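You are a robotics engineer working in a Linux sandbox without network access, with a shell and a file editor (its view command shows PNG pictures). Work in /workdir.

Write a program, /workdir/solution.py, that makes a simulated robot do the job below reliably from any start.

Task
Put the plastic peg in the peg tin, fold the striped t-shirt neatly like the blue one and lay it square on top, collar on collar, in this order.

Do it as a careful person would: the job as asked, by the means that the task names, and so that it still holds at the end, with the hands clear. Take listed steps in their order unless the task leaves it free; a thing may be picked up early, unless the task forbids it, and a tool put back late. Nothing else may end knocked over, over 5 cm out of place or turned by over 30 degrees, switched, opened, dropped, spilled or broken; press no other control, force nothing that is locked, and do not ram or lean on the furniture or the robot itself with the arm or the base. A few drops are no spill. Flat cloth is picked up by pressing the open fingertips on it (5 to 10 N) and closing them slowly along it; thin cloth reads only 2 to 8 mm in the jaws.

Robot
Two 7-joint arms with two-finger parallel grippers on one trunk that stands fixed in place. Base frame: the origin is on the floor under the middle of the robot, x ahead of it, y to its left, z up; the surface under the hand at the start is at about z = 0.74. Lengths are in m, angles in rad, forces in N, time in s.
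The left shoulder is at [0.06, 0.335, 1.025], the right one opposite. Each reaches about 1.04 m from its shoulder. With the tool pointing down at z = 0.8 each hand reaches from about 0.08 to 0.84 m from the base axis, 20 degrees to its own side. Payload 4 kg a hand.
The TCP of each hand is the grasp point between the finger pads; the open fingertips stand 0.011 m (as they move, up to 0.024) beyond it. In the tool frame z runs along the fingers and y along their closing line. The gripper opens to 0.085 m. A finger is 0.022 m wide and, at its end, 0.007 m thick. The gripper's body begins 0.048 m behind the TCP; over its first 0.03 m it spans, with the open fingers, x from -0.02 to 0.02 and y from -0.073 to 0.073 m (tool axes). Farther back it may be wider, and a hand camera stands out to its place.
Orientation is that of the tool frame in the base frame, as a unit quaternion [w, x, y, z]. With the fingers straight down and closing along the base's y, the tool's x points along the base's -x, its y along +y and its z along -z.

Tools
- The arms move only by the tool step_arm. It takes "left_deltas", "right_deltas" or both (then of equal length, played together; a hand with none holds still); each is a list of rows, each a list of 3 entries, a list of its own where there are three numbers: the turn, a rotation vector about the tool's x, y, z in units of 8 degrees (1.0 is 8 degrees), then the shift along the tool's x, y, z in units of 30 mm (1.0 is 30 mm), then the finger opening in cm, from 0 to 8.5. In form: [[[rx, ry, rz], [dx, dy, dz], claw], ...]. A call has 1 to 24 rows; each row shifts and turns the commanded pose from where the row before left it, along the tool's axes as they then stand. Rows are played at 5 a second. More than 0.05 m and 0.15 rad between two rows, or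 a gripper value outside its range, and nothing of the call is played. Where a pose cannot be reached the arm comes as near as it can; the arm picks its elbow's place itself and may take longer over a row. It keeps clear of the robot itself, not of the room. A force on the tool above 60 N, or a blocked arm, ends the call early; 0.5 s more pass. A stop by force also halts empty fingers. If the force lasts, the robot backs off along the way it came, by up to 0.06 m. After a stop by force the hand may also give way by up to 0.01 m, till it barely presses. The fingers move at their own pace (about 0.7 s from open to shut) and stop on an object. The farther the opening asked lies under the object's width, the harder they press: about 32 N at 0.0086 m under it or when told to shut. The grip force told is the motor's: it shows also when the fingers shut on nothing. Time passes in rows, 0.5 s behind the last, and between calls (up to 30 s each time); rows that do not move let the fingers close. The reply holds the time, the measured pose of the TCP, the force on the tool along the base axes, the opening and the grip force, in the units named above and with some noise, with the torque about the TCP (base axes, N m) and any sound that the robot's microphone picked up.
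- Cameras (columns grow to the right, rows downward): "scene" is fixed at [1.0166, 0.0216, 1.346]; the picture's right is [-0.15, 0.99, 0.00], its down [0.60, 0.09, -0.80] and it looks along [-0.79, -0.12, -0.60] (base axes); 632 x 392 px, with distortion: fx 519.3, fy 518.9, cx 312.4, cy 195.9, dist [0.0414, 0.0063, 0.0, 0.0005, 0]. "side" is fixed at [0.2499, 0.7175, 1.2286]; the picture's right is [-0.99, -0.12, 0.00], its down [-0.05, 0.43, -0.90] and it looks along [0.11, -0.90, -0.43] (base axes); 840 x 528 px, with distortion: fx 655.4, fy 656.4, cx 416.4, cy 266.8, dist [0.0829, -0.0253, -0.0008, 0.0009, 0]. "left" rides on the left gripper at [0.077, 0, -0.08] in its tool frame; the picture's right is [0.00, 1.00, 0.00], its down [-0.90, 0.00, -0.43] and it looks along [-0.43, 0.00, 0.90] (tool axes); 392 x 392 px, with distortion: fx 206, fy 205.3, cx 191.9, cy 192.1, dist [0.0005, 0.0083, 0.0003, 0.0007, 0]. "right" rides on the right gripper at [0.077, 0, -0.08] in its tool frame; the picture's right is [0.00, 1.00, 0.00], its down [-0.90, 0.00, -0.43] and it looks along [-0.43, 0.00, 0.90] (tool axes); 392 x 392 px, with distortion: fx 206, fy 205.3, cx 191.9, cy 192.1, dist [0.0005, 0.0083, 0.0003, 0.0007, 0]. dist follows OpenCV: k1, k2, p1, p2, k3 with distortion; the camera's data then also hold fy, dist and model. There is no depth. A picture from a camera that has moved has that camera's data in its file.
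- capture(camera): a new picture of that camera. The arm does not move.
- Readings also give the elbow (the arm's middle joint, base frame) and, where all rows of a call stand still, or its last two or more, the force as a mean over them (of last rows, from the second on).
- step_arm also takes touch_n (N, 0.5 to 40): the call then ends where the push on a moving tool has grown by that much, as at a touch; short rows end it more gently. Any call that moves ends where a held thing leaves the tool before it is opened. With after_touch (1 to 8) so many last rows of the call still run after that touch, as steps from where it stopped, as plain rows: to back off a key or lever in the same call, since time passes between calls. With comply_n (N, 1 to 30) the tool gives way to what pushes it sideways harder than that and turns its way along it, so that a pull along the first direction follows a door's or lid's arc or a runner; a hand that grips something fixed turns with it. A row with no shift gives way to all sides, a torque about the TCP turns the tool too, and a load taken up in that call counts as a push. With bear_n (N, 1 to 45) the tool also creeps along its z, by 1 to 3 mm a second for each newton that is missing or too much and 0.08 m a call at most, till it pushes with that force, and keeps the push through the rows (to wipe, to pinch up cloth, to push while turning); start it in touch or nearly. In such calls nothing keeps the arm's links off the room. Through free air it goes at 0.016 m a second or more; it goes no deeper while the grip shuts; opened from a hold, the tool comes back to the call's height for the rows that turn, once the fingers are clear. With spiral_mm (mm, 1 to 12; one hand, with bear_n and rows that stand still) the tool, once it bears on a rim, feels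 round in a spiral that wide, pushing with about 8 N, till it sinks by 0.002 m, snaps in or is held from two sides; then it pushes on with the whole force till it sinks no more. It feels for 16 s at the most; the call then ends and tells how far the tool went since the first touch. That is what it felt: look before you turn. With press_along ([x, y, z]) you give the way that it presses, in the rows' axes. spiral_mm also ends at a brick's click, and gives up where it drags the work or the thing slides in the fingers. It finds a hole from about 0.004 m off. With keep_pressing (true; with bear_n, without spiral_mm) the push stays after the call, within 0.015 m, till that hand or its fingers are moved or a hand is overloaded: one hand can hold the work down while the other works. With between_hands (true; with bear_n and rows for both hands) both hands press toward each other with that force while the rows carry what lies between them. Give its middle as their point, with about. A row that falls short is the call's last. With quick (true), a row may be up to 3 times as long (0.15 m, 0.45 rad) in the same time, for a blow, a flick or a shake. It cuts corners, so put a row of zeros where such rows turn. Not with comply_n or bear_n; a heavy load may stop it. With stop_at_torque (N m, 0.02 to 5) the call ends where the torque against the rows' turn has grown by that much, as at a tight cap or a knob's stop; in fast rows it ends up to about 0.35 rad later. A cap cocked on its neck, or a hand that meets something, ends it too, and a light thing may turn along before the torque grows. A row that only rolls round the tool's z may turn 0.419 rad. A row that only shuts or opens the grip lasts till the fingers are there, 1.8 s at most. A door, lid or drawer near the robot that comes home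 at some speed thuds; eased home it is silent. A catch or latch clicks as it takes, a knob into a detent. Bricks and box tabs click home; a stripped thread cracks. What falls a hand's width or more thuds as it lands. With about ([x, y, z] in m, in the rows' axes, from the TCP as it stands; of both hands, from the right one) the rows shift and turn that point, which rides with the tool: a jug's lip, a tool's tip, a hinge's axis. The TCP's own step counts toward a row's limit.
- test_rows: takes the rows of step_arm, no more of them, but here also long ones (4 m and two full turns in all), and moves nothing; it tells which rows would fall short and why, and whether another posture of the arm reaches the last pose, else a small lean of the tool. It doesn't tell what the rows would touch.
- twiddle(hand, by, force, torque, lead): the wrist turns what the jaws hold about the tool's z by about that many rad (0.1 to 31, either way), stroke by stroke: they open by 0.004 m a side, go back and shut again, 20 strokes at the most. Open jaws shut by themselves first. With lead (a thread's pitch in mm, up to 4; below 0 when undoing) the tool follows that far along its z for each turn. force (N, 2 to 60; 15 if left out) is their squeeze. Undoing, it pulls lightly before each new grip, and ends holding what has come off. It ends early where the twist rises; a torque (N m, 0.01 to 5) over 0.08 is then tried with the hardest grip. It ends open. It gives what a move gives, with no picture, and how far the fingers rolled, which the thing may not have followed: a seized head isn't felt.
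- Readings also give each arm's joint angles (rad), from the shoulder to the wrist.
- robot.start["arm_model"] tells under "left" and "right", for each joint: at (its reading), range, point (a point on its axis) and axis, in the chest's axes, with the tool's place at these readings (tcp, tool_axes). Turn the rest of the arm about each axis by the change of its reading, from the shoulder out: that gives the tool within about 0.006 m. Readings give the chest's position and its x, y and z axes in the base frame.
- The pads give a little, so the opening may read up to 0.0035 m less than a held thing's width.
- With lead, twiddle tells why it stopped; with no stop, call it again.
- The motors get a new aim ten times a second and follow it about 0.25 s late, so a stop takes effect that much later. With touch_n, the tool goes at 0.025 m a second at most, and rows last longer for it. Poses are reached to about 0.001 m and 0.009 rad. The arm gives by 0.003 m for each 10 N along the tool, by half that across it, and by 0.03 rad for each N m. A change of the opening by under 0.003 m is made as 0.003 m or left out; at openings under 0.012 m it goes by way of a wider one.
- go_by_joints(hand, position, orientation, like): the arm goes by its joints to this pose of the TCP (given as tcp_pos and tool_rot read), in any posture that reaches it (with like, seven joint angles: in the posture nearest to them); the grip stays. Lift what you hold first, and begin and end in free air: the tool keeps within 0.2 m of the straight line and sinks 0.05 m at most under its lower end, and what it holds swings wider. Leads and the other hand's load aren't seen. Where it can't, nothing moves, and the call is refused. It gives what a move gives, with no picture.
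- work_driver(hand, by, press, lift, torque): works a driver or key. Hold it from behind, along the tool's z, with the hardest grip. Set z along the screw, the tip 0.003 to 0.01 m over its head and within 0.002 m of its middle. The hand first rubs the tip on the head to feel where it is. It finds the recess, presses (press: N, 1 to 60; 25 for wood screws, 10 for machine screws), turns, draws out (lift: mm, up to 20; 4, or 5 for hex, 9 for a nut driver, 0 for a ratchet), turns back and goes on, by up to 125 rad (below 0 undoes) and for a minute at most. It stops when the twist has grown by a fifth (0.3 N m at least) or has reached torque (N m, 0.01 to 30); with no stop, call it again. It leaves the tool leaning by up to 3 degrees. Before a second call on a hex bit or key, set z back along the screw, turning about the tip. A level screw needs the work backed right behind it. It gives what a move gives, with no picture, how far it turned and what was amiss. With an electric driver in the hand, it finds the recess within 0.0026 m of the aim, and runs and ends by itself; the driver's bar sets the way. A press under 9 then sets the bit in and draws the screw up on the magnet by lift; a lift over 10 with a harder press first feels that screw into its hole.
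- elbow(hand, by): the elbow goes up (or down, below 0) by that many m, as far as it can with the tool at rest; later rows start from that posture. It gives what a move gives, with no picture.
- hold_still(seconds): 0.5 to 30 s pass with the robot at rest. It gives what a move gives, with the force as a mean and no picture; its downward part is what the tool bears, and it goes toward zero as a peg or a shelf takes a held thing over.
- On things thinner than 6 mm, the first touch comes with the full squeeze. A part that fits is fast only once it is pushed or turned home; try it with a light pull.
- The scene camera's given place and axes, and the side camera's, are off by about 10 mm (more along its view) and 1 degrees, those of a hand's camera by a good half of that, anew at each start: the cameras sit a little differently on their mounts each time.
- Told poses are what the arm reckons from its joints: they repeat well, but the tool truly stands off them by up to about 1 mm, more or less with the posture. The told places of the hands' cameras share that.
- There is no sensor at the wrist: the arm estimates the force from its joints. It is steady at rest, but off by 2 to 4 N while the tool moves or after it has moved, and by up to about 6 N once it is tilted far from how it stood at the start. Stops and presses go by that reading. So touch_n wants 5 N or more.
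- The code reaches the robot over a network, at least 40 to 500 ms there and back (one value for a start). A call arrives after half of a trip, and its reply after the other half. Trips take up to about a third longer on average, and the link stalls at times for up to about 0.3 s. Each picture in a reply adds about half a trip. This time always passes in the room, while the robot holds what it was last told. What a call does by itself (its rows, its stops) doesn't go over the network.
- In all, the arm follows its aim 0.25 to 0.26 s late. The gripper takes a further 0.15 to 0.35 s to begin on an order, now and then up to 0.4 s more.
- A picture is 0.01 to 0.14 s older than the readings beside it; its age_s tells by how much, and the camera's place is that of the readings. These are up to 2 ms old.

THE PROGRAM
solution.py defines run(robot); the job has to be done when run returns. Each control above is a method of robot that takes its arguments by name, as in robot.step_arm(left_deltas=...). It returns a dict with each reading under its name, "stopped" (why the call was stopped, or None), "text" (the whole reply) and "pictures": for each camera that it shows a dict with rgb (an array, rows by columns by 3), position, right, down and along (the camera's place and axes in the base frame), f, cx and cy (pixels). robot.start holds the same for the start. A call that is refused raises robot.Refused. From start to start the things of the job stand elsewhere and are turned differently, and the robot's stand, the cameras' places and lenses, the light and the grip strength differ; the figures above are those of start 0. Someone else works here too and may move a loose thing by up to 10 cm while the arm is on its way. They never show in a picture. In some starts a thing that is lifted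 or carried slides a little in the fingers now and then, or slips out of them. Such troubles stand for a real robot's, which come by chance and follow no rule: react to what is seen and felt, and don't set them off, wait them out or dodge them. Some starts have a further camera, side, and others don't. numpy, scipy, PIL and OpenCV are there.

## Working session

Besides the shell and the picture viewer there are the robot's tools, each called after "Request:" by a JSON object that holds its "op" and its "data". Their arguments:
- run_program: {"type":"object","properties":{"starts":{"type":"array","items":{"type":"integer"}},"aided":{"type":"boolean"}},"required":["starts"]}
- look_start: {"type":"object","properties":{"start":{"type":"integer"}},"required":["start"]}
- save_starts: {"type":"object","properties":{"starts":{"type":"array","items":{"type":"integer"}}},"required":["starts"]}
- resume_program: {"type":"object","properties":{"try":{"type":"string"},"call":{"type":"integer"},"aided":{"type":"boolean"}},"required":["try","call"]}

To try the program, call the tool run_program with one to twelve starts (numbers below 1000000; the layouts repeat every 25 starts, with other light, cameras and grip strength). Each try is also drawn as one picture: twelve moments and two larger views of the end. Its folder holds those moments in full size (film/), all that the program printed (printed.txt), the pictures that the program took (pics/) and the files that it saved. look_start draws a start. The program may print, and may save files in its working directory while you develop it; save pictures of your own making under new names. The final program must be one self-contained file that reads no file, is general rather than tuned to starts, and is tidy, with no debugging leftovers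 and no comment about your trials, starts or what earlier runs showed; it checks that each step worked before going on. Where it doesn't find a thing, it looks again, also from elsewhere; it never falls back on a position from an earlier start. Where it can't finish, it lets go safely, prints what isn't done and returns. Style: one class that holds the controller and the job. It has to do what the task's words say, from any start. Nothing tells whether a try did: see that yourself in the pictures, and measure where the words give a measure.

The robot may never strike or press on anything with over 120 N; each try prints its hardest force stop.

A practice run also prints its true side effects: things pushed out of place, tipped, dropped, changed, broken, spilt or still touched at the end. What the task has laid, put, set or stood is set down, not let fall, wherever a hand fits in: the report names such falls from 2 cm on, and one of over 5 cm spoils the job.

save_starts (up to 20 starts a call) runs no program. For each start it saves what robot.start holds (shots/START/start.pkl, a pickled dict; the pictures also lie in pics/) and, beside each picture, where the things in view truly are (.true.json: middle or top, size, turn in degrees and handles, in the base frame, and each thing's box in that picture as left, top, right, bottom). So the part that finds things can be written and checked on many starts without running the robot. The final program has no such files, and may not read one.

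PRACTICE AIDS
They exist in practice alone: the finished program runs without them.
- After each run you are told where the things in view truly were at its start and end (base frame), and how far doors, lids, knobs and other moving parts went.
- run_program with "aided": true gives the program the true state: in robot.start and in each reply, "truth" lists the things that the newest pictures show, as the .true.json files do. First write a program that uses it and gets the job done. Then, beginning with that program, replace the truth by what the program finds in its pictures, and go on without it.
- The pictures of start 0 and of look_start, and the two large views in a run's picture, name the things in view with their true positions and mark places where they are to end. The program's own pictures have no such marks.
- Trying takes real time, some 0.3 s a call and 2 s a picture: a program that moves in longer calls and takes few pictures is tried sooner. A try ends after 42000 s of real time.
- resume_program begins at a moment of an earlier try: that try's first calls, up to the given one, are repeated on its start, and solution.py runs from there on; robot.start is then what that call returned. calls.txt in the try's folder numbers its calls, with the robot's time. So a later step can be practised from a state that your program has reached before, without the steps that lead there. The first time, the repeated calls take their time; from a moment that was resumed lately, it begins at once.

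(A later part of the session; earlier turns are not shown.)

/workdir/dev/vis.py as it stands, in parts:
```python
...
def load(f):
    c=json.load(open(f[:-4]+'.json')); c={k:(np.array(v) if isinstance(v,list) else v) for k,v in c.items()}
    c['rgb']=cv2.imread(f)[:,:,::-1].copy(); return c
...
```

```bash
cd /workdir; ls; ls runs; cat dev/base.py
```

```text
dev
pics
runs
shots
solution.py
start0
003_start0
004_start0
005_start0
005_start25
005_start26
006_start10
006_start11
006_start19
006_start2
006_start7
006_start9
007_start10
007_start11
007_start14
007_start19
007_start2
007_start24
007_start28
007_start3
007_start36
007_start39
007_start7
007_start9
import numpy as np, cv2, pickle, time
from scipy.spatial.transform import Rotation as Rot, Slerp
from scipy.interpolate import PchipInterpolator
HANDS=('left','right'); TZ=0.74; rad=np.radians
SH={'left':np.array([0.06,0.335,1.025]),'right':np.array([0.06,-0.335,1.025])}
DOWN = np.array([[-1.,0,0],[0,1,0],[0,0,-1]])
def tool(yaw=0., lean=(0,0)):
    """fingers down, turned by yaw (deg); then the tips swung towards the horizontal direction lean by |lean| deg"""
    return (Rot.from_rotvec(rad([lean[1],-lean[0],0]))*Rot.from_euler('z',rad(yaw))).as_matrix()@DOWN
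def q2m(q): return Rot.from_quat([q[1],q[2],q[3],q[0]]).as_matrix()
def m2q(m):
    q=Rot.from_matrix(m).as_quat(); return [q[3],q[0],q[1],q[2]]
TIP=0.024
def wrist_dist(h,tip,R): return np.linalg.norm(np.array(tip)-R[:,2]*(0.3095+TIP)-SH[h])
class B:
    """poses are of the shut fingertips"""
    def __init__(s,robot):
        s.r=robot; s.last=robot.start; s.tr=robot.start.get('truth')
        s.cmd={h:s.pose(h) for h in HANDS}
        s.claw={h:min(8.5,robot.start[h+'_finger_gap']*100) for h in HANDS}
        for h in HANDS:
            if robot.start[h+'_grasp_force']>10: s.claw[h]=0
    def pose(s,h):
        R=q2m(s.last[h+'_tool_rot']); return np.array(s.last[h+'_tcp_pos'])+TIP*R[:,2],R
    def rows(s,h,path):
        p,R=s.cmd[h]; p=p-TIP*R[:,2]; out=[]
        for p2,R2,c in path:
            p2=p2-TIP*R2[:,2]
            out.append([(Rot.from_matrix(R.T@R2).as_rotvec()/rad(8)).tolist(),(R.T@(p2-p)/0.03).tolist(),float(c)])
            p,R=p2,R2
        return out
    def play(s,paths,tag='',**kw):
        n=len(next(iter(paths.values()))); k=int(np.ceil(n/np.ceil(n/24)))
        for i in range(0,n,k):
            a={h+'_deltas':s.rows(h,P[i:i+k]) for h,P in paths.items()}
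            s.last=s.r.step_arm(**a,**kw)
            for h,P in paths.items():
                p,R,c=P[i:i+k][-1]; s.claw[h]=c
                s.cmd[h]=s.pose(h)
                e=np.linalg.norm(s.cmd[h][0]-p); ea=Rot.from_matrix(R.T@s.cmd[h][1]).magnitude()
                if (e>0.008 or ea>0.04) and not kw.get('bear_n'): print('   short',tag,h,round(e,4),round(ea,3))
            s.show(tag)
            if s.last['stopped']: break
        return s.last
    def go(s,tag='',step=0.045,astep=0.14,kw={},**T):
        """each hand: list of (p,R,claw) waypoints (same number)"""
        W={}
        for h,t in T.items():
            if not isinstance(t,list): t=[t]
            w=[(*s.cmd[h],s.claw[h])]
            for a in t:
                w.append((w[-1][0] if a[0] is None else np.array(a[0],float),a[1] if len(a)>1 and a[1] is not None else w[-1][1],a[2] if len(a)>2 else w[-1][2]))
            W[h]=w
        m=len(w); d=np.zeros(m)
        for i in range(1,m):
            d[i]=d[i-1]+max(0.3,*[max(np.linalg.norm(w[i][0]-w[i-1][0])/step,Rot.from_matrix(w[i-1][1].T@w[i][1]).magnitude()/astep) for w in W.values()])
        n=int(np.ceil(d[-1]))
        while True:
            t=np.arange(1,n+1)/n*d[-1]; t[-1]=d[-1]; P={}
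            for h,w in W.items():
                ps=np.array([np.interp(t,d,[a[0][k] for a in w]) for k in range(3)]).T
                Rs=Slerp(d,Rot.from_matrix([a[1] for a in w]))(t).as_matrix()
                cs=[w[max(1,np.searchsorted(d,x-1e-9))][2] for x in t]
                P[h]=list(zip(ps,Rs,cs))
            if all(np.linalg.norm(r[1])*0.03<0.0495 and np.linalg.norm(r[0])*rad(8)<0.149 for h in P for r in s.rows(h,P[h])): break
            n+=1
        return s.play(P,tag,**kw)
    def cap(s,*cams):
        for c in cams:
            if c not in s.r.start.get('pictures',{'side':1}) and c=='side' and 'scene' in s.r.start.get('pictures',{}): continue
            r=s.r.capture(camera=c); s.last=r
            if 'truth' in r: s.tr=r['truth']
        return r['pictures'].get(c)
    def show(s,tag=''):
        L=s.last
        with open('log.txt','a') as f: print(f"[{L['clock']:.1f}] {tag}",*[f"{h[0]}:{np.round(s.pose(h)[0],3).tolist()} F{L[h+'_wrist_force']} gap{L[h+'_finger_gap']*1000:.1f} g{L[h+'_grasp_force']}" for h in HANDS],L['stopped'] or '',file=f)
        with open('text.txt','a') as f: print('##',tag,'\n'+L['text'],file=f)
        if L['stopped']: print(tag,L['stopped'])
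    def gaps(s): return [round(s.last[h+'_finger_gap']*1000,1) for h in HANDS]
    def stay(s,claws,tag='',**kw):
        return s.play({h:[(*s.cmd[h],x) for x in c] for h,c in claws.items()},tag,**kw)
    def truth(s,name,key='centre'):
        for t in s.tr:
            if t['name']==name and key in t: return t
    def pinch(s,hands,force=7,still=3,n=5):
        s.stay({h:[s.claw[h]]*still+list(np.linspace(s.claw[h],1.4,n+1)[1:])+[0.7,0,0] for h in hands},'pinch',bear_n=force)
class Fr:
    def __init__(s,o,yaw):
        s.o=np.array(o[:2]); s.yaw=yaw; a=rad(yaw); s.u=np.array([np.cos(a),np.sin(a)]); s.v=np.array([-np.sin(a),np.cos(a)])
    def __call__(s,u,v,z=0): return np.array([*(s.o+u*s.u+v*s.v),TZ+z])
def shirt_frame(b):
    C=np.array(b.truth('striped t-shirt')['own_corners']); v=C[0]-C[1]
    return Fr((C[0]+C[1])/2,np.degrees(np.arctan2(-v[0],v[1])))

def both(f): return dict(left=f(1),right=f(-1))
def HS(s): return 'left' if s>0 else 'right'
def need(h,tip,reach=0.715,d=None):
    """least lean (deg vector, away from the shoulder) that brings the wrist within reach"""
    if d is None: d=(np.array(tip)-SH[h])[:2]
    d=np.array(d)/np.linalg.norm(d)
    for a in range(0,75):
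        if wrist_dist(h,tip,tool(0,a*d))<reach: break
    return a*d
```

```bash
cd /workdir; cat dev/e3.py; cat dev/sheet.py; cat dev/vis.py; cat dev/mk.py
```

```text
def pinch2(b,op,force,dstep,drift=None):
    t0=b.last['clock']
    cl=list(np.arange(op-dstep,0.69,-dstep))+[0]
    if force:
        b.stay({h:[op]*2 for h in HANDS},'press',bear_n=force); kw=dict(bear_n=force)
    else:
        b.go('press',**{h:(np.array([*b.cmd[h][0][:2],TZ+0.0005]),) for h in HANDS}); kw={}
    t1=b.last['clock']; f=[b.last[h+'_wrist_force'][2] for h in HANDS]
    P={h:[(b.cmd[h][0]+(0 if drift is None else drift[h]*(op-c)/200),b.cmd[h][1],c) for c in cl+[0]] for h in HANDS}
    b.play(P,'close',**kw)
    return f"t {t1-t0:.1f}+{b.last['clock']-t1:.1f} f{f} gap {b.gaps()}"
def pinchtest(b,F,op,force,dstep):
    e=0.013+op/200
    for name,u,v,yaw,dr in [('hem',0.004+e,0.143,90,0),('side',0.15,0.162-e,0,1),('cuff',0.305,0.232-e,0,1)]:
        b.go('to',**both(lambda s:[(F(u,s*v,0.06),tool(F.yaw+s*yaw),op),(F(u,s*v,0.005),)]))
        m=pinch2(b,op,force,dstep,{HS(s):-s*dr*np.array([*F.v,0]) for s in(1,-1)})
        p={h:b.cmd[h][0] for h in HANDS}
        b.go('lift',step=0.03,**{h:(p[h]+[0,0,0.07],) for h in HANDS})
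        print(name,m,b.gaps()); b.cap('left','right')
        if name=='cuff': break
        b.go('down',step=0.03,**{HS(s):[(p[HS(s)]+[0,0,0.003],),(p[HS(s)]+[0,0,0.003]+s*dr*np.array([*F.v,0])*op/200,None,op),(p[HS(s)]+[0,0,0.04],None,op)] for s in(1,-1)})
def flip(b,F,op,force,pv,hangyaw,slack,sweepz,xs=0.25,xe=0.80):
    pu=0.017+op/200
    yc=F(0.22,0)[1]; G=Fr((0,yc),0); w=pv-slack
    b.go('turn',**both(lambda s:[(F(pu,s*pv,0.08),tool(F.yaw+s*90),op),(F(pu,s*pv,0.005),)]))
    print(pinch2(b,op,force,0.4))
    x0=F(pu,0)[0]
    def W(s,x,z,yaw,lean=0,v=w):
        p=G(x,s*v,z); l=need(HS(s),p)
        if np.linalg.norm(l)<lean: l=l+(lean-np.linalg.norm(l))*np.array([1,0])
        return (p,tool(s*yaw,l))
    b.go('lift',step=0.045,**both(lambda s:[W(s,x0+0.02,0.06,90),W(s,x0+0.04,0.2,hangyaw,8),W(s,(x0+xs)/2+0.02,0.40,hangyaw,20),W(s,xs,0.43,hangyaw,25)]))
    b.cap('scene')
    D=xe-xs
    path=[(0.05,0.39),(0.12,0.365),(0.20,0.325),(D-0.23,0.245),(D-0.10,0.125),(D-0.03,0.04),(D,0.012)]
    b.go('lay',step=0.034,**both(lambda s:[W(s,xs+x,z,90+(hangyaw-90)*min(1,z/0.2),25*z/0.4) for x,z in path]))
    print('laid',b.gaps())
    P={}
    for s in (1,-1):
        h=HS(s); l=need(h,G(xe+0.07,s*w,0.01)); l[0]=max(l[0],15); R=tool(s*90,l)
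        def at(x,z,c):
            ext=0.024-0.013*(c/8.5)**2.5
            low=min((R@[a,k*(c/200+0.007),ext-TIP])[2] for a in(-0.011,0.011) for k in(-1,1))
            return (G(x,s*w,z-low),R,c)
        P[h]=[at(xe,0.008,0),at(xe,0.012,3),at(xe-0.005,0.012,6),at(xe-0.005,sweepz,6),at(xe+0.035,sweepz,6),at(xe+0.075,sweepz,6),at(xe+0.08,0.06,6)]
    b.go('open',step=0.03,**{h:p[:1] for h,p in P.items()})
    b.play({h:[p[1],p[1],p[2],p[2],p[2],p[3]] for h,p in P.items()},'open')
    b.cap('right')
    b.go('sweep',step=0.015,**{h:p[4:] for h,p in P.items()})
    b.go('away',left=[(G(0.7,0.2,0.2),),(G(0.55,0.35,0.28),tool(90))],right=[(G(0.7,-0.1,0.2),tool(-120,(10,0))),(G(0.55,0,0.36),tool(-180,(14,0)))])
    b.cap('right','scene')
    t=b.truth('striped t-shirt'); print(t['own_corners'],t['neck'],t['top_z'])
def platform(b,F):
    for h,s in(('left',1),('right',-1)):
      for yaw,lean in[(90,(0,0)),(0,(0,0)),(0,(-15,0)),(180,(0,0)),(90,(0,-20*s)),(45,(0,0))]:
        out=[]
        for x in(0.225,0.24,0.255,0.27,0.285):
            p=np.array([x,F(0,s*0.145)[1],TZ]); R=tool(s*yaw,lean)
            P=[(p+[0.1,0,0.2],tool(s*yaw/2),4),(p+[0.02,0,0.15],R,4),(p+[0,0,0.05],R,4),(p,R,4)]
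            r=b.r.test_rows(**{h+'_deltas':b.rows(h,P)})
            with open('text.txt','a') as f: print(h,yaw,lean,x,'|',r['text'].replace('\n',' ')[:400],[k for k in r if 'left' not in k and 'right' not in k],file=f)
def run(robot):
    b=B(robot); F=shirt_frame(b); n=which(robot)
    FL={10:(4,7,0.145,90,0.002,0.005),19:(4,7,0.145,120,0.004,0.007),9:(5,10,0.145,90,0.008,0.005),7:(4,7,0.125,105,0.002,0.004),24:(3,7,0.148,90,0.0,0.005)}
    PT={3:(3,7,0.4),14:(4.5,7,0.4),28:(4.5,12,0.4),39:(4.5,7,4),11:(4.5,0,0.8),36:(6,5,0.8)}
    if n in FL: print(FL[n]); flip(b,F,*FL[n])
    elif n in PT: print(PT[n]); pinchtest(b,F,*PT[n])
    else: platform(b,F)
import sys,glob,cv2,numpy as np
out=sys.argv[1]; H=int(sys.argv[2]); Wmax=1900
rows=[]
for d in sys.argv[3:]:
    fs=sorted(f for f in glob.glob(d if '*' in d or d.endswith('png') else d+'/pics/*.png') if '/000_' not in f)
    cur=[];w=0
    for f in fs:
        im=cv2.imread(f); im=cv2.resize(im,(int(im.shape[1]*H/im.shape[0]),H),interpolation=cv2.INTER_AREA if H<im.shape[0] else cv2.INTER_CUBIC)
        cv2.putText(im,f.replace('runs/','').replace('/pics','').replace('start','s')[:-4],(4,14),0,0.45,(0,255,255),1)
        if w+im.shape[1]>Wmax: rows.append(cur);cur=[];w=0
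        cur.append(im);w+=im.shape[1]
    if cur: rows.append(cur)
rows=[np.hstack(r) for r in rows]; W=max(r.shape[1] for r in rows)
cv2.imwrite(out,np.vstack([np.pad(r,((0,0),(0,W-r.shape[1]),(0,0))) for r in rows]))
import json,cv2,numpy as np,glob,os
def load(f):
    c=json.load(open(f[:-4]+'.json')); c={k:(np.array(v) if isinstance(v,list) else v) for k,v in c.items()}
    c['rgb']=cv2.imread(f)[:,:,::-1].copy(); return c
def project(c,P):
    d=P-c['position']; z=d@c['along']; zz=np.where(z>1e-3,z,1e-3)
    x=d@c['right']/zz; y=d@c['down']/zz; r=x*x+y*y
    k1,k2,p1,p2,k3=c['dist']; g=1+k1*r+k2*r*r+k3*r**3
    u=c['f']*(x*g+2*p1*x*y+p2*(r+2*x*x))+c['cx']; v=c['fy']*(y*g+p1*(r+2*y*y)+2*p2*x*y)+c['cy']
    bad=(z<1e-3)|(r>2.5)
    return np.stack([np.where(bad,-1e3,u),np.where(bad,-1e3,v)],-1)
def ortho(c,x0=0.15,x1=0.95,y0=-0.8,y1=0.3,z=0.742,res=0.001,grid=0.05):
    xs=np.arange(x1,x0,-res); ys=np.arange(y1,y0,-res)
    X,Y=np.meshgrid(xs,ys,indexing='ij'); uv=project(c,np.stack([X,Y,np.full_like(X,z)],-1)).astype(np.float32)
    im=cv2.remap(c['rgb'][:,:,::-1],uv[...,0],uv[...,1],cv2.INTER_CUBIC)
    if grid:
        ov=im.copy()
        for x in np.arange(np.ceil(x0/grid)*grid,x1,grid):
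            r=int(round((x1-x)/res)); cv2.line(ov,(0,r),(im.shape[1],r),(255,255,0),1); cv2.putText(im,f'{x:.2f}',(0,r),0,0.4,(0,255,255),1);cv2.putText(ov,f'{x:.2f}',(0,r),0,0.4,(0,255,255),1)
        for y in np.arange(np.ceil(y0/grid)*grid,y1,grid):
            r=int(round((y1-y)/res)); cv2.line(ov,(r,0),(r,im.shape[0]),(255,255,0),1); cv2.putText(im,f'{y:.2f}',(r-15,10),0,0.35,(0,255,255),1);cv2.putText(ov,f'{y:.2f}',(r-15,10),0,0.35,(0,255,255),1)
        im=cv2.addWeighted(im,0.75,ov,0.25,0)
    return im
"""usage: mk.py body.py  -> solution.py = base + key table + body"""
import pickle,glob,sys
K={}
for d in glob.glob('shots/*/start.pkl'):
    s=pickle.load(open(d,'rb')); K[int(d.split('/')[1])]=s['left_tcp_pos'][:2]+s['right_tcp_pos'][:2]
src=open('dev/base.py').read()+f"\nKEYS={K!r}\ndef which(robot):\n    k=np.array(robot.start['left_tcp_pos'][:2]+robot.start['right_tcp_pos'][:2]); return min(KEYS,key=lambda s:np.abs(k-KEYS[s]).sum())\n"
src+=''.join(open(f).read() for f in sys.argv[1:])
open('solution.py','w').write(src); compile(src,'s','exec')
```

```bash
cd /workdir; python dev/sheet.py /tmp/a.png 330 runs/007_start10 runs/007_start19 runs/007_start9 runs/007_start7 runs/007_start24; cat runs/007_start2/text.txt | cut -c1-330 | head -70
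```

```text
left 90 (0, 0) 0.225 | every row is in reach ['stopped', 'text', 'every row is in reach', 'truth', 'pictures']
left 90 (0, 0) 0.24 | every row is in reach ['stopped', 'text', 'every row is in reach', 'truth', 'pictures']
left 90 (0, 0) 0.255 | every row is in reach ['stopped', 'text', 'every row is in reach', 'truth', 'pictures']
left 90 (0, 0) 0.27 | every row is in reach ['stopped', 'text', 'every row is in reach', 'truth', 'pictures']
left 90 (0, 0) 0.285 | every row is in reach ['stopped', 'text', 'every row is in reach', 'truth', 'pictures']
left 0 (0, 0) 0.225 | every row is in reach ['stopped', 'text', 'every row is in reach', 'truth', 'pictures']
left 0 (0, 0) 0.24 | every row is in reach ['stopped', 'text', 'every row is in reach', 'truth', 'pictures']
left 0 (0, 0) 0.255 | every row is in reach ['stopped', 'text', 'every row is in reach', 'truth', 'pictures']
left 0 (0, 0) 0.27 | every row is in reach ['stopped', 'text', 'every row is in reach', 'truth', 'pictures']
left 0 (0, 0) 0.285 | every row is in reach ['stopped', 'text', 'every row is in reach', 'truth', 'pictures']
left 0 (-15, 0) 0.225 | every row is in reach ['stopped', 'text', 'every row is in reach', 'truth', 'pictures']
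left 0 (-15, 0) 0.24 | every row is in reach ['stopped', 'text', 'every row is in reach', 'truth', 'pictures']
left 0 (-15, 0) 0.255 | every row is in reach ['stopped', 'text', 'every row is in reach', 'truth', 'pictures']
left 0 (-15, 0) 0.27 | every row is in reach ['stopped', 'text', 'every row is in reach', 'truth', 'pictures']
left 0 (-15, 0) 0.285 | every row is in reach ['stopped', 'text', 'every row is in reach', 'truth', 'pictures']
left 180 (0, 0) 0.225 | every row is in reach ['stopped', 'text', 'every row is in reach', 'truth', 'pictures']
left 180 (0, 0) 0.24 | every row is in reach ['stopped', 'text', 'every row is in reach', 'truth', 'pictures']
left 180 (0, 0) 0.255 | every row is in reach ['stopped', 'text', 'every row is in reach', 'truth', 'pictures']
left 180 (0, 0) 0.27 | every row is in reach ['stopped', 'text', 'every row is in reach', 'truth', 'pictures']
left 180 (0, 0) 0.285 | every row is in reach ['stopped', 'text', 'every row is in reach', 'truth', 'pictures']
left 90 (0, -20) 0.225 | every row is in reach ['stopped', 'text', 'every row is in reach', 'truth', 'pictures']
left 90 (0, -20) 0.24 | every row is in reach ['stopped', 'text', 'every row is in reach', 'truth', 'pictures']
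left 90 (0, -20) 0.255 | every row is in reach ['stopped', 'text', 'every row is in reach', 'truth', 'pictures']
left 90 (0, -20) 0.27 | every row is in reach ['stopped', 'text', 'every row is in reach', 'truth', 'pictures']
left 90 (0, -20) 0.285 | every row is in reach ['stopped', 'text', 'every row is in reach', 'truth', 'pictures']
left 45 (0, 0) 0.225 | every row is in reach ['stopped', 'text', 'every row is in reach', 'truth', 'pictures']
left 45 (0, 0) 0.24 | every row is in reach ['stopped', 'text', 'every row is in reach', 'truth', 'pictures']
left 45 (0, 0) 0.255 | every row is in reach ['stopped', 'text', 'every row is in reach', 'truth', 'pictures']
left 45 (0, 0) 0.27 | every row is in reach ['stopped', 'text', 'every row is in reach', 'truth', 'pictures']
left 45 (0, 0) 0.285 | every row is in reach ['stopped', 'text', 'every row is in reach', 'truth', 'pictures']
right 90 (0, 0) 0.225 | right hand would fall short: row 3, 4 (row 3: joint 4 at its end (1 is at the shoulder); short by 0.054 m and 0.0 rad; no clear posture reaches the last pose from here; it does with the tool turned by [0.0, 0.262, 0.0] rad about the base axes) ['stopped', 'text', 'truth', 'pictures']
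right 90 (0, 0) 0.24 | right hand would fall short: row 3, 4 (row 3: joint 4 at its end (1 is at the shoulder); short by 0.039 m and 0.0 rad; no clear posture reaches the last pose from here; it does with the tool turned by [0.0, 0.262, 0.0] rad about the base axes) ['stopped', 'text', 'truth', 'pictures']
right 90 (0, 0) 0.255 | right hand would fall short: row 3, 4 (row 3: joint 4 at its end (1 is at the shoulder); short by 0.021 m and 0.0 rad; no clear posture reaches the last pose from here; it does with the tool turned by [0.0, 0.262, 0.0] rad about the base axes) ['stopped', 'text', 'truth', 'pictures']
right 90 (0, 0) 0.27 | right hand would fall short: row 4 (row 4: joint 4 at its end (1 is at the shoulder); short by 0.048 m and 0.0 rad; no clear posture reaches the last pose from here; it does with the tool turned by [0.0, 0.262, 0.0] rad about the base axes) ['stopped', 'text', 'truth', 'pictures']
right 90 (0, 0) 0.285 | every row is in reach ['stopped', 'text', 'every row is in reach', 'truth', 'pictures']
right 0 (0, 0) 0.225 | right hand would fall short: row 3, 4 (row 3: joint 4 at its end (1 is at the shoulder); short by 0.054 m and 0.0 rad; no clear posture reaches the last pose from here; it does with the tool turned by [-0.192, 0.192, 0.0] rad about the base axes) ['stopped', 'text', 'truth', 'pictures']
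right 0 (0, 0) 0.24 | right hand would fall short: row 3, 4 (row 3: joint 4 at its end (1 is at the shoulder); short by 0.038 m and 0.0 rad; no clear posture reaches the last pose from here; it does with the tool turned by [-0.192, 0.192, 0.0] rad about the base axes) ['stopped', 'text', 'truth', 'pictures']
right 0 (0, 0) 0.255 | right hand would fall short: row 3, 4 (row 3: joint 4 at its end (1 is at the shoulder); short by 0.02 m and 0.0 rad; no clear posture reaches the last pose from here; it does with the tool turned by [-0.262, 0.0, 0.0] rad about the base axes) ['stopped', 'text', 'truth', 'pictures']
right 0 (0, 0) 0.27 | right hand would fall short: row 4 (row 4: joint 4 at its end (1 is at the shoulder); short by 0.048 m and 0.0 rad; no clear posture reaches the last pose from here; it does with the tool turned by [-0.262, 0.0, 0.0] rad about the base axes) ['stopped', 'text', 'truth', 'pictures']
right 0 (0, 0) 0.285 | every row is in reach ['stopped', 'text', 'every row is in reach', 'truth', 'pictures']
right 0 (-15, 0) 0.225 | every row is in reach ['stopped', 'text', 'every row is in reach', 'truth', 'pictures']
right 0 (-15, 0) 0.24 | every row is in reach ['stopped', 'text', 'every row is in reach', 'truth', 'pictures']
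right 0 (-15, 0) 0.255 | every row is in reach ['stopped', 'text', 'every row is in reach', 'truth', 'pictures']
right 0 (-15, 0) 0.27 | every row is in reach ['stopped', 'text', 'every row is in reach', 'truth', 'pictures']
right 0 (-15, 0) 0.285 | every row is in reach ['stopped', 'text', 'every row is in reach', 'truth', 'pictures']
right 180 (0, 0) 0.225 | right hand would fall short: row 3, 4 (row 3: joint 4 at its end (1 is at the shoulder); short by 0.054 m and 0.0 rad; no clear posture reaches the last pose from here; it does with the tool turned by [-0.192, 0.192, 0.0] rad about the base axes) ['stopped', 'text', 'truth', 'pictures']
right 180 (0, 0) 0.24 | right hand would fall short: row 3, 4 (row 3: joint 4 at its end (1 is at the shoulder); short by 0.04 m and 0.0 rad; no clear posture reaches the last pose from here; it does with the tool turned by [-0.192, 0.192, 0.0] rad about the base axes) ['stopped', 'text', 'truth', 'pictures']
right 180 (0, 0) 0.255 | right hand would fall short: row 3, 4 (row 3: joint 4 at its end (1 is at the shoulder); short by 0.021 m and 0.0 rad; no clear posture reaches the last pose from here; it does with the tool turned by [-0.262, 0.0, 0.0] rad about the base axes) ['stopped', 'text', 'truth', 'pictures']
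right 180 (0, 0) 0.27 | right hand would fall short: row 4 (row 4: joint 4 at its end (1 is at the shoulder); short by 0.04 m and 0.0 rad; no clear posture reaches the last pose from here; it does with the tool turned by [-0.262, 0.0, 0.0] rad about the base axes) ['stopped', 'text', 'truth', 'pictures']
right 180 (0, 0) 0.285 | every row is in reach ['stopped', 'text', 'every row is in reach', 'truth', 'pictures']
right 90 (0, 20) 0.225 | right hand would fall short: row 3, 4 (row 3: joint 4 at its end (1 is at the shoulder); short by 0.064 m and 0.0 rad; no clear posture reaches the last pose from here; it does with the tool turned by [0.0, 0.244, 0.087] rad about the base axes) ['stopped', 'text', 'truth', 'pictures']
right 90 (0, 20) 0.24 | right hand would fall short: row 3, 4 (row 3: joint 4 at its end (1 is at the shoulder); short by 0.044 m and 0.0 rad; no clear posture reaches the last pose from here; it does with the tool turned by [0.0, 0.244, 0.087] rad about the base axes) ['stopped', 'text', 'truth', 'pictures']
right 90 (0, 20) 0.255 | right hand would fall short: row 3, 4 (row 3: joint 4 at its end (1 is at the shoulder); short by 0.028 m and 0.0 rad; no clear posture reaches the last pose from here; it does with the tool turned by [0.0, 0.244, 0.087] rad about the base axes) ['stopped', 'text', 'truth', 'pictures']
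right 90 (0, 20) 0.27 | right hand would fall short: row 4 (row 4: joint 4 at its end (1 is at the shoulder); short by 0.04 m and 0.0 rad; no clear posture reaches the last pose from here; it does with the tool turned by [0.0, 0.244, 0.087] rad about the base axes) ['stopped', 'text', 'truth', 'pictures']
right 90 (0, 20) 0.285 | every row is in reach ['stopped', 'text', 'every row is in reach', 'truth', 'pictures']
right 45 (0, 0) 0.225 | right hand would fall short: row 3, 4 (row 3: joint 4 at its end (1 is at the shoulder); short by 0.054 m and 0.0 rad; no clear posture reaches the last pose from here; it does with the tool turned by [-0.192, 0.192, 0.0] rad about the base axes) ['stopped', 'text', 'truth', 'pictures']
right 45 (0, 0) 0.24 | right hand would fall short: row 3, 4 (row 3: joint 4 at its end (1 is at the shoulder); short by 0.038 m and 0.0 rad; no clear posture reaches the last pose from here; it does with the tool turned by [-0.192, 0.192, 0.0] rad about the base axes) ['stopped', 'text', 'truth', 'pictures']
right 45 (0, 0) 0.255 | right hand would fall short: row 3, 4 (row 3: joint 4 at its end (1 is at the shoulder); short by 0.021 m and 0.0 rad; no clear posture reaches the last pose from here; it does with the tool turned by [-0.192, 0.192, 0.0] rad about the base axes) ['stopped', 'text', 'truth', 'pictures']
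right 45 (0, 0) 0.27 | right hand would fall short: row 4 (row 4: joint 4 at its end (1 is at the shoulder); short by 0.048 m and 0.0 rad; no clear posture reaches the last pose from here; it does with the tool turned by [-0.192, 0.192, 0.0] rad about the base axes) ['stopped', 'text', 'truth', 'pictures']
right 45 (0, 0) 0.285 | every row is in reach ['stopped', 'text', 'every row is in reach', 'truth', 'pictures']
```

View /tmp/a.png

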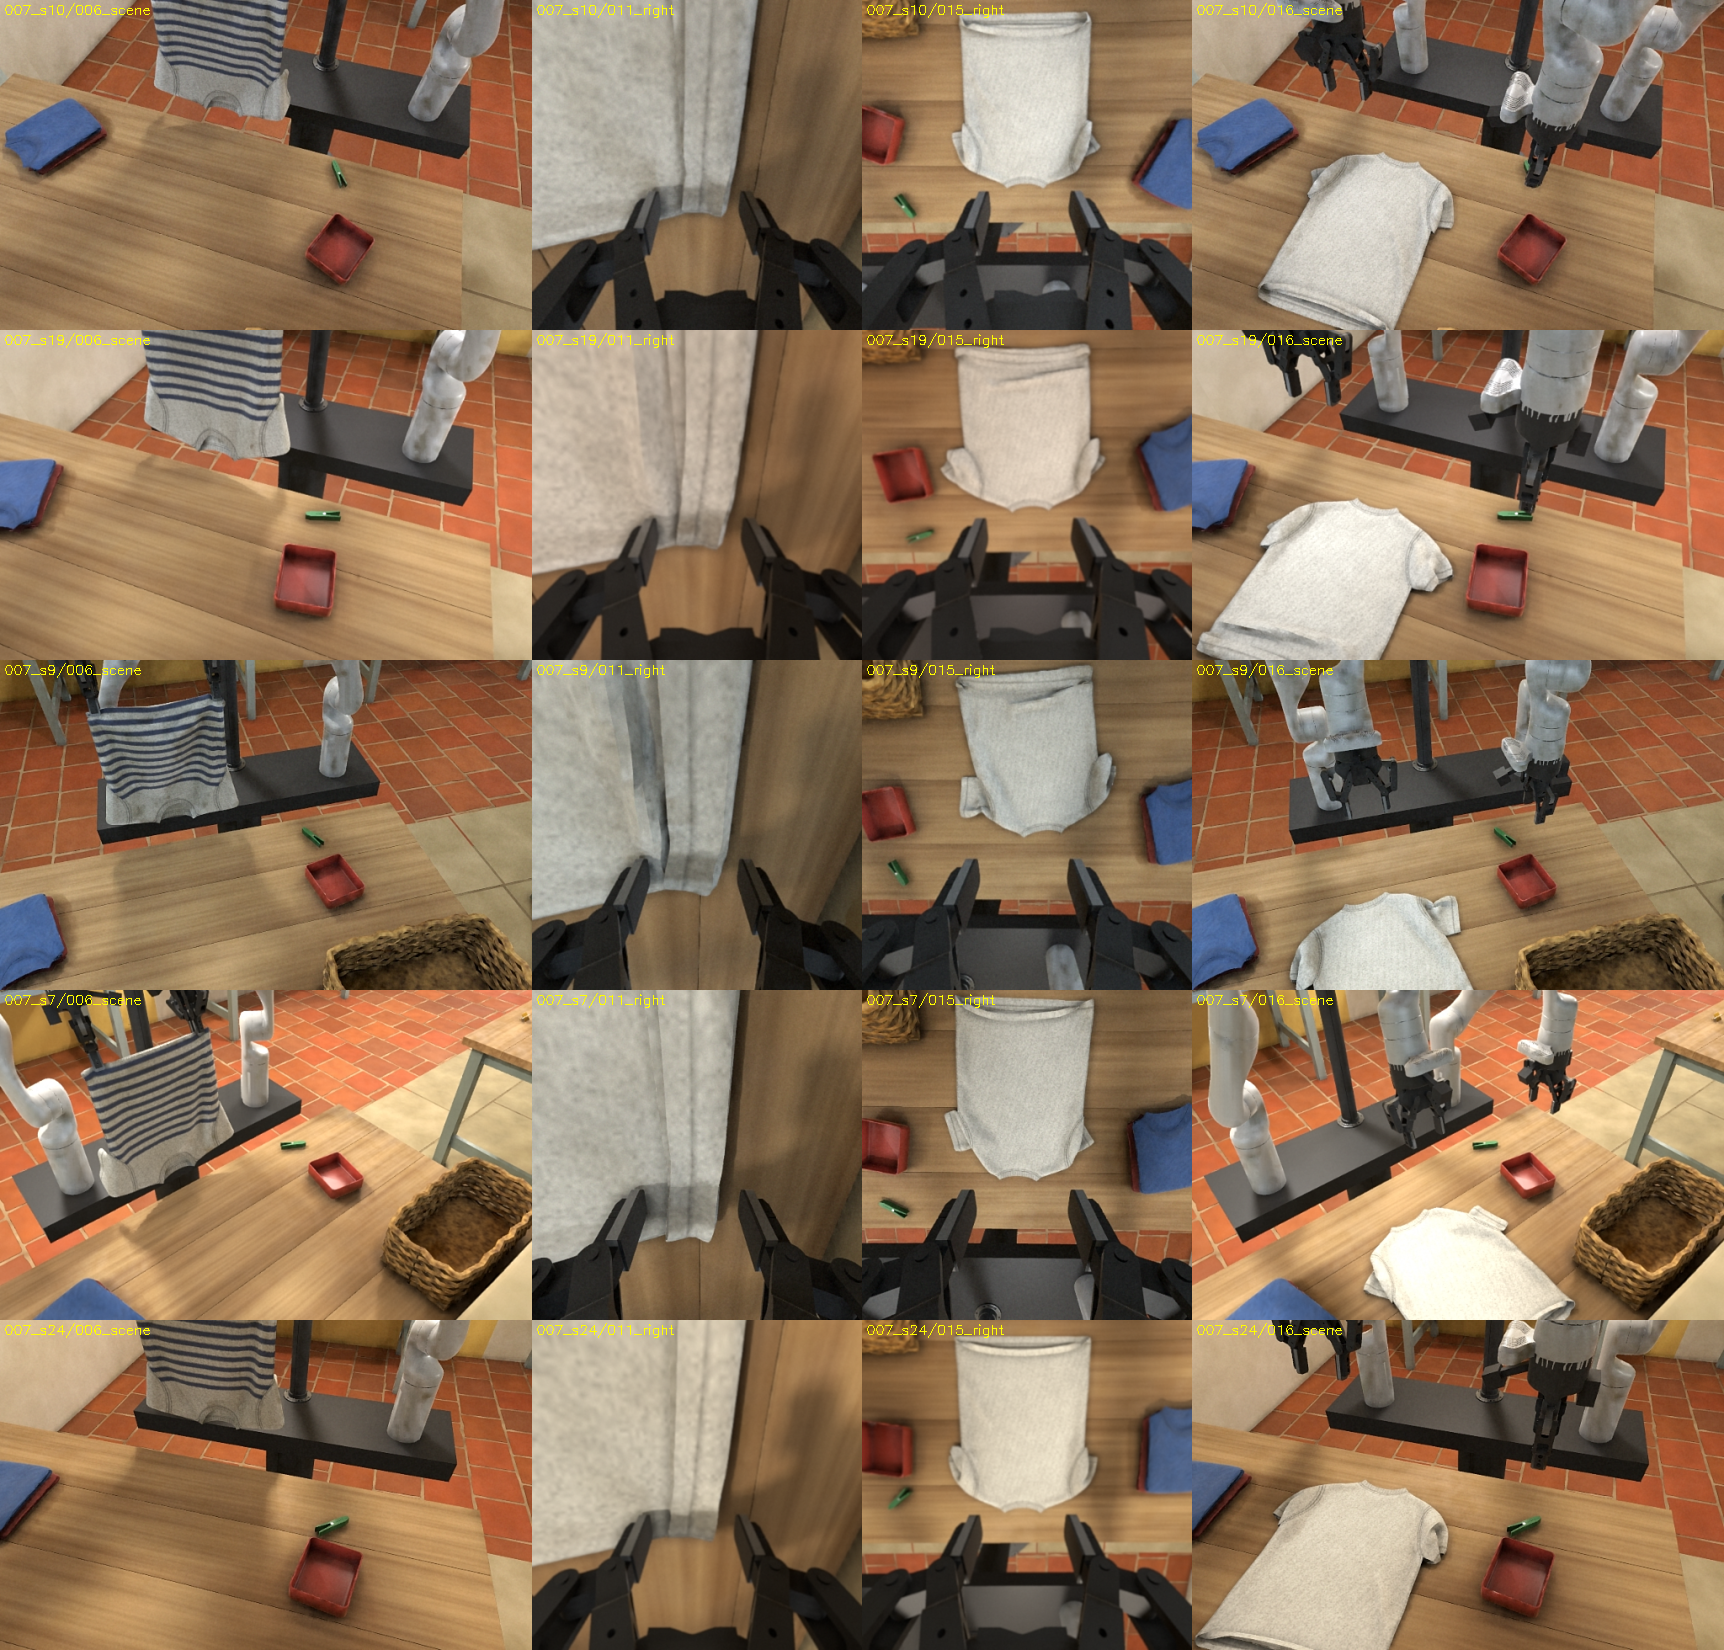

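```bash
cd /workdir; python - <<'E'
import json,glob,numpy as np
for n in range(25):
    T={}
    for m in (n,n+25):
      for f in glob.glob(f'shots/{m}/pics/*.true.json'):
        J=json.load(open(f)); J=J if isinstance(J,list) else J.get('things',J)
        for t in J:
            if 'centre' in t: T.setdefault(t['name'],t)
    s=T['striped t-shirt']; C=np.array(s['own_corners']); h=(C[0]+C[1])/2
    def g(k):
        t=[v for kk,v in T.items() if k in kk]
        return (np.round(t[0]['centre'][:2],3).tolist(),round(t[0].get('yaw_deg',t[0].get('turn',t[0].get('yaw',0))))) if t else None
    print(n,'hem',h[:2].round(3),'pile',g('blue'),'tin',g('tin'),'peg',g('plastic peg'),'bask',g('basket'))
print(json.dumps(s)); print(json.dumps([v for k,v in T.items() if 'blue' in k]))
E
for s in 3 14 28; do head -3 runs/007_start$s/log.txt | cut -c1-250; sed -n 1,6p runs/007_start$s/text.txt | cut -c1-400; done
```

```text
0 hem [ 0.262 -0.227] pile ([0.444, -0.603], -91) tin ([0.466, 0.167], -101) peg ([0.339, -0.018], 144) bask ([0.82, 0.21], -90)
1 hem [ 0.262 -0.227] pile ([0.43, -0.62], -115) tin ([0.414, 0.136], -97) peg ([0.267, 0.069], 43) bask ([0.82, 0.21], -90)
2 hem [ 0.226 -0.141] pile None tin ([0.407, 0.188], -78) peg ([0.407, 0.334], 123) bask ([0.82, 0.31], -90)
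3 hem [ 0.262 -0.077] pile None tin ([0.517, 0.3], -85) peg ([0.36, 0.327], -156) bask ([0.82, 0.36], -90)
4 hem [ 0.362 -0.127] pile ([0.586, -0.499], -84) tin ([0.569, 0.235], -106) peg ([0.387, 0.102], 35) bask None
5 hem [ 0.237 -0.222] pile None tin ([0.476, 0.141], -76) peg ([0.316, 0.157], 45) bask ([0.82, 0.21], -90)
6 hem [ 0.389 -0.224] pile ([0.655, -0.625], -104) tin ([0.596, 0.07], -91) peg ([0.452, 0.055], 14) bask None
7 hem [ 0.312 -0.127] pile None tin ([0.522, 0.252], -102) peg ([0.336, 0.26], -121) bask ([0.87, 0.31], -90)
8 hem [ 0.362 -0.177] pile ([0.584, -0.628], -104) tin ([0.567, 0.167], -96) peg ([0.423, 0.097], 16) bask ([0.92, 0.26], -90)
9 hem [ 0.312 -0.227] pile None tin ([0.535, 0.153], -79) peg ([0.357, 0.154], 25) bask ([0.87, 0.21], -90)
10 hem [ 0.345 -0.242] pile ([0.505, -0.659], -116) tin ([0.584, 0.172], -112) peg ([0.373, 0.129], 32) bask None
11 hem [ 0.3   -0.144] pile ([0.508, -0.494], -88) tin ([0.5, 0.19], -90) peg ([0.329, 0.226], -62) bask ([0.87, 0.31], -90)
12 hem [ 0.297 -0.198] pile None tin ([0.554, 0.166], -87) peg ([0.434, 0.123], 91) bask ([0.87, 0.26], -90)
13 hem [ 0.412 -0.127] pile None tin ([0.579, 0.231], -94) peg ([0.466, 0.13], -103) bask None
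14 hem [ 0.262 -0.077] pile None tin ([0.443, 0.296], -112) peg ([0.29, 0.195], 13) bask ([0.82, 0.36], -90)
15 hem [ 0.362 -0.227] pile ([0.615, -0.65], -90) tin ([0.574, 0.173], -91) peg ([0.404, 0.031], 3) bask None
16 hem [ 0.412 -0.227] pile ([0.619, -0.599], -95) tin ([0.664, 0.144], -88) peg ([0.442, -0.018], 30) bask None
17 hem [ 0.412 -0.177] pile None tin ([0.636, 0.207], -91) peg ([0.555, 0.066], 8) bask None
18 hem [ 0.312 -0.227] pile None tin ([0.535, 0.165], -119) peg ([0.453, 0.0], 22) bask ([0.87, 0.21], -90)
19 hem [ 0.362 -0.177] pile ([0.579, -0.574], -65) tin ([0.551, 0.152], -81) peg ([0.373, 0.142], 109) bask None
20 hem [ 0.312 -0.227] pile ([0.438, -0.651], -79) tin ([0.602, 0.136], -65) peg ([0.386, 0.074], 13) bask ([0.87, 0.21], -90)
21 hem [ 0.362 -0.177] pile None tin ([0.522, 0.202], -109) peg ([0.366, 0.093], -20) bask None
22 hem [ 0.248 -0.218] pile None tin ([0.469, 0.165], -94) peg ([0.378, 0.031], 54) bask None
23 hem [ 0.412 -0.127] pile ([0.545, -0.517], -85) tin ([0.654, 0.218], -83) peg ([0.448, 0.115], 126) bask None
24 hem [ 0.362 -0.177] pile ([0.592, -0.569], -87) tin ([0.596, 0.189], -98) peg ([0.458, 0.184], -48) bask None
{"name": "striped t-shirt", "centre": [0.593, -0.165, 0.742], "corners": [[0.371, -0.343, 0.742], [0.721, -0.411, 0.743], [0.695, 0.093, 0.743], [0.353, -0.011, 0.742]], "top_z": 0.748, "own_corners": [[0.353, -0.011, 0.742], [0.371, -0.343, 0.742], [0.721, -0.411, 0.743], [0.695, 0.093, 0.743]], "lies_open": 1.0, "neck": [0.796, -0.154, 0.742], "box": [180, 308, 551, 535]}
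[{"name": "folded blue t-shirt", "centre": [0.592, -0.569, 0.771], "size": [0.189, 0.229, 0.021], "yaw": -87.0, "tilt": 0, "foot_top_z": [0.761, 0.782], "box": [-18, 438, 178, 539]}]
[2.9] to l:[0.364, 0.202, 0.89] F[1.3, 0.2, -0.5] gap30.3 g0.1 r:[0.375, -0.186, 0.849] F[1.6, -0.2, -0.2] gap30.3 g0.1 
[3.9] press l:[0.364, 0.202, 0.885] F[0.4, 0.9, 0.4] gap30.3 g0.1 r:[0.375, -0.186, 0.844] F[0.6, 0.0, 2.4] gap30.3 g0.0 
[7.4] close l:[0.364, 0.202, 0.856] F[-0.3, 1.3, 0.2] gap0.0 g20.3 r:[0.374, -0.186, 0.821] F[1.3, -0.2, 1.9] gap0.0 g19.3 
## to 
clock: 2.9
left_tcp_pos: [0.3638, 0.2021, 0.9143]
left_tool_rot: [0.002, -0.492, 0.871, 0.0]
left_wrist_force: [1.3, 0.2, -0.5]
left_ft_torque: [-0.11, 0.26, -0.08]
[2.6] to l:[0.37, 0.191, 0.869] F[-0.1, 0.5, -1.8] gap45.2 g0.0 r:[0.381, -0.179, 0.849] F[-0.5, 2.0, 0.8] gap45.2 g0.0 
[3.8] press l:[0.37, 0.192, 0.863] F[-0.4, 0.1, -0.4] gap45.2 g0.1 r:[0.382, -0.178, 0.844] F[-0.1, 1.1, 1.3] gap45.2 g0.1 
[7.3] close l:[0.37, 0.192, 0.831] F[-0.3, -1.0, -0.5] gap0.0 g27.3 r:[0.381, -0.178, 0.82] F[-0.6, 1.2, 1.5] gap0.0 g27.4 
## to 
clock: 2.6
left_tcp_pos: [0.3696, 0.1914, 0.8926]
left_tool_rot: [0.003, -0.473, 0.881, 0.0]
left_wrist_force: [-0.1, 0.5, -1.8]
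left_ft_torque: [0.01, -0.09, -0.14]
[3.3] to l:[0.346, 0.195, 0.889] F[0.7, 0.6, 2.1] gap45.2 g0.0 r:[0.355, -0.17, 0.849] F[-0.3, 0.9, 1.0] gap45.2 g0.0 
[4.2] press l:[0.347, 0.195, 0.884] F[0.9, -0.7, 1.0] gap45.2 g0.0 r:[0.355, -0.169, 0.841] F[0.3, 2.7, -0.6] gap45.2 g0.0 
[7.6] close l:[0.346, 0.195, 0.846] F[1.5, -0.3, 2.9] gap0.0 g26.9 r:[0.355, -0.169, 0.785] F[-0.6, 1.1, 1.3] gap0.0 g26.7 
## to 
clock: 3.3
left_tcp_pos: [0.3463, 0.1947, 0.9131]
left_tool_rot: [0.001, -0.493, 0.87, 0.002]
left_wrist_force: [0.7, 0.6, 2.1]
left_ft_torque: [-0.02, 0.36, -0.14]
```

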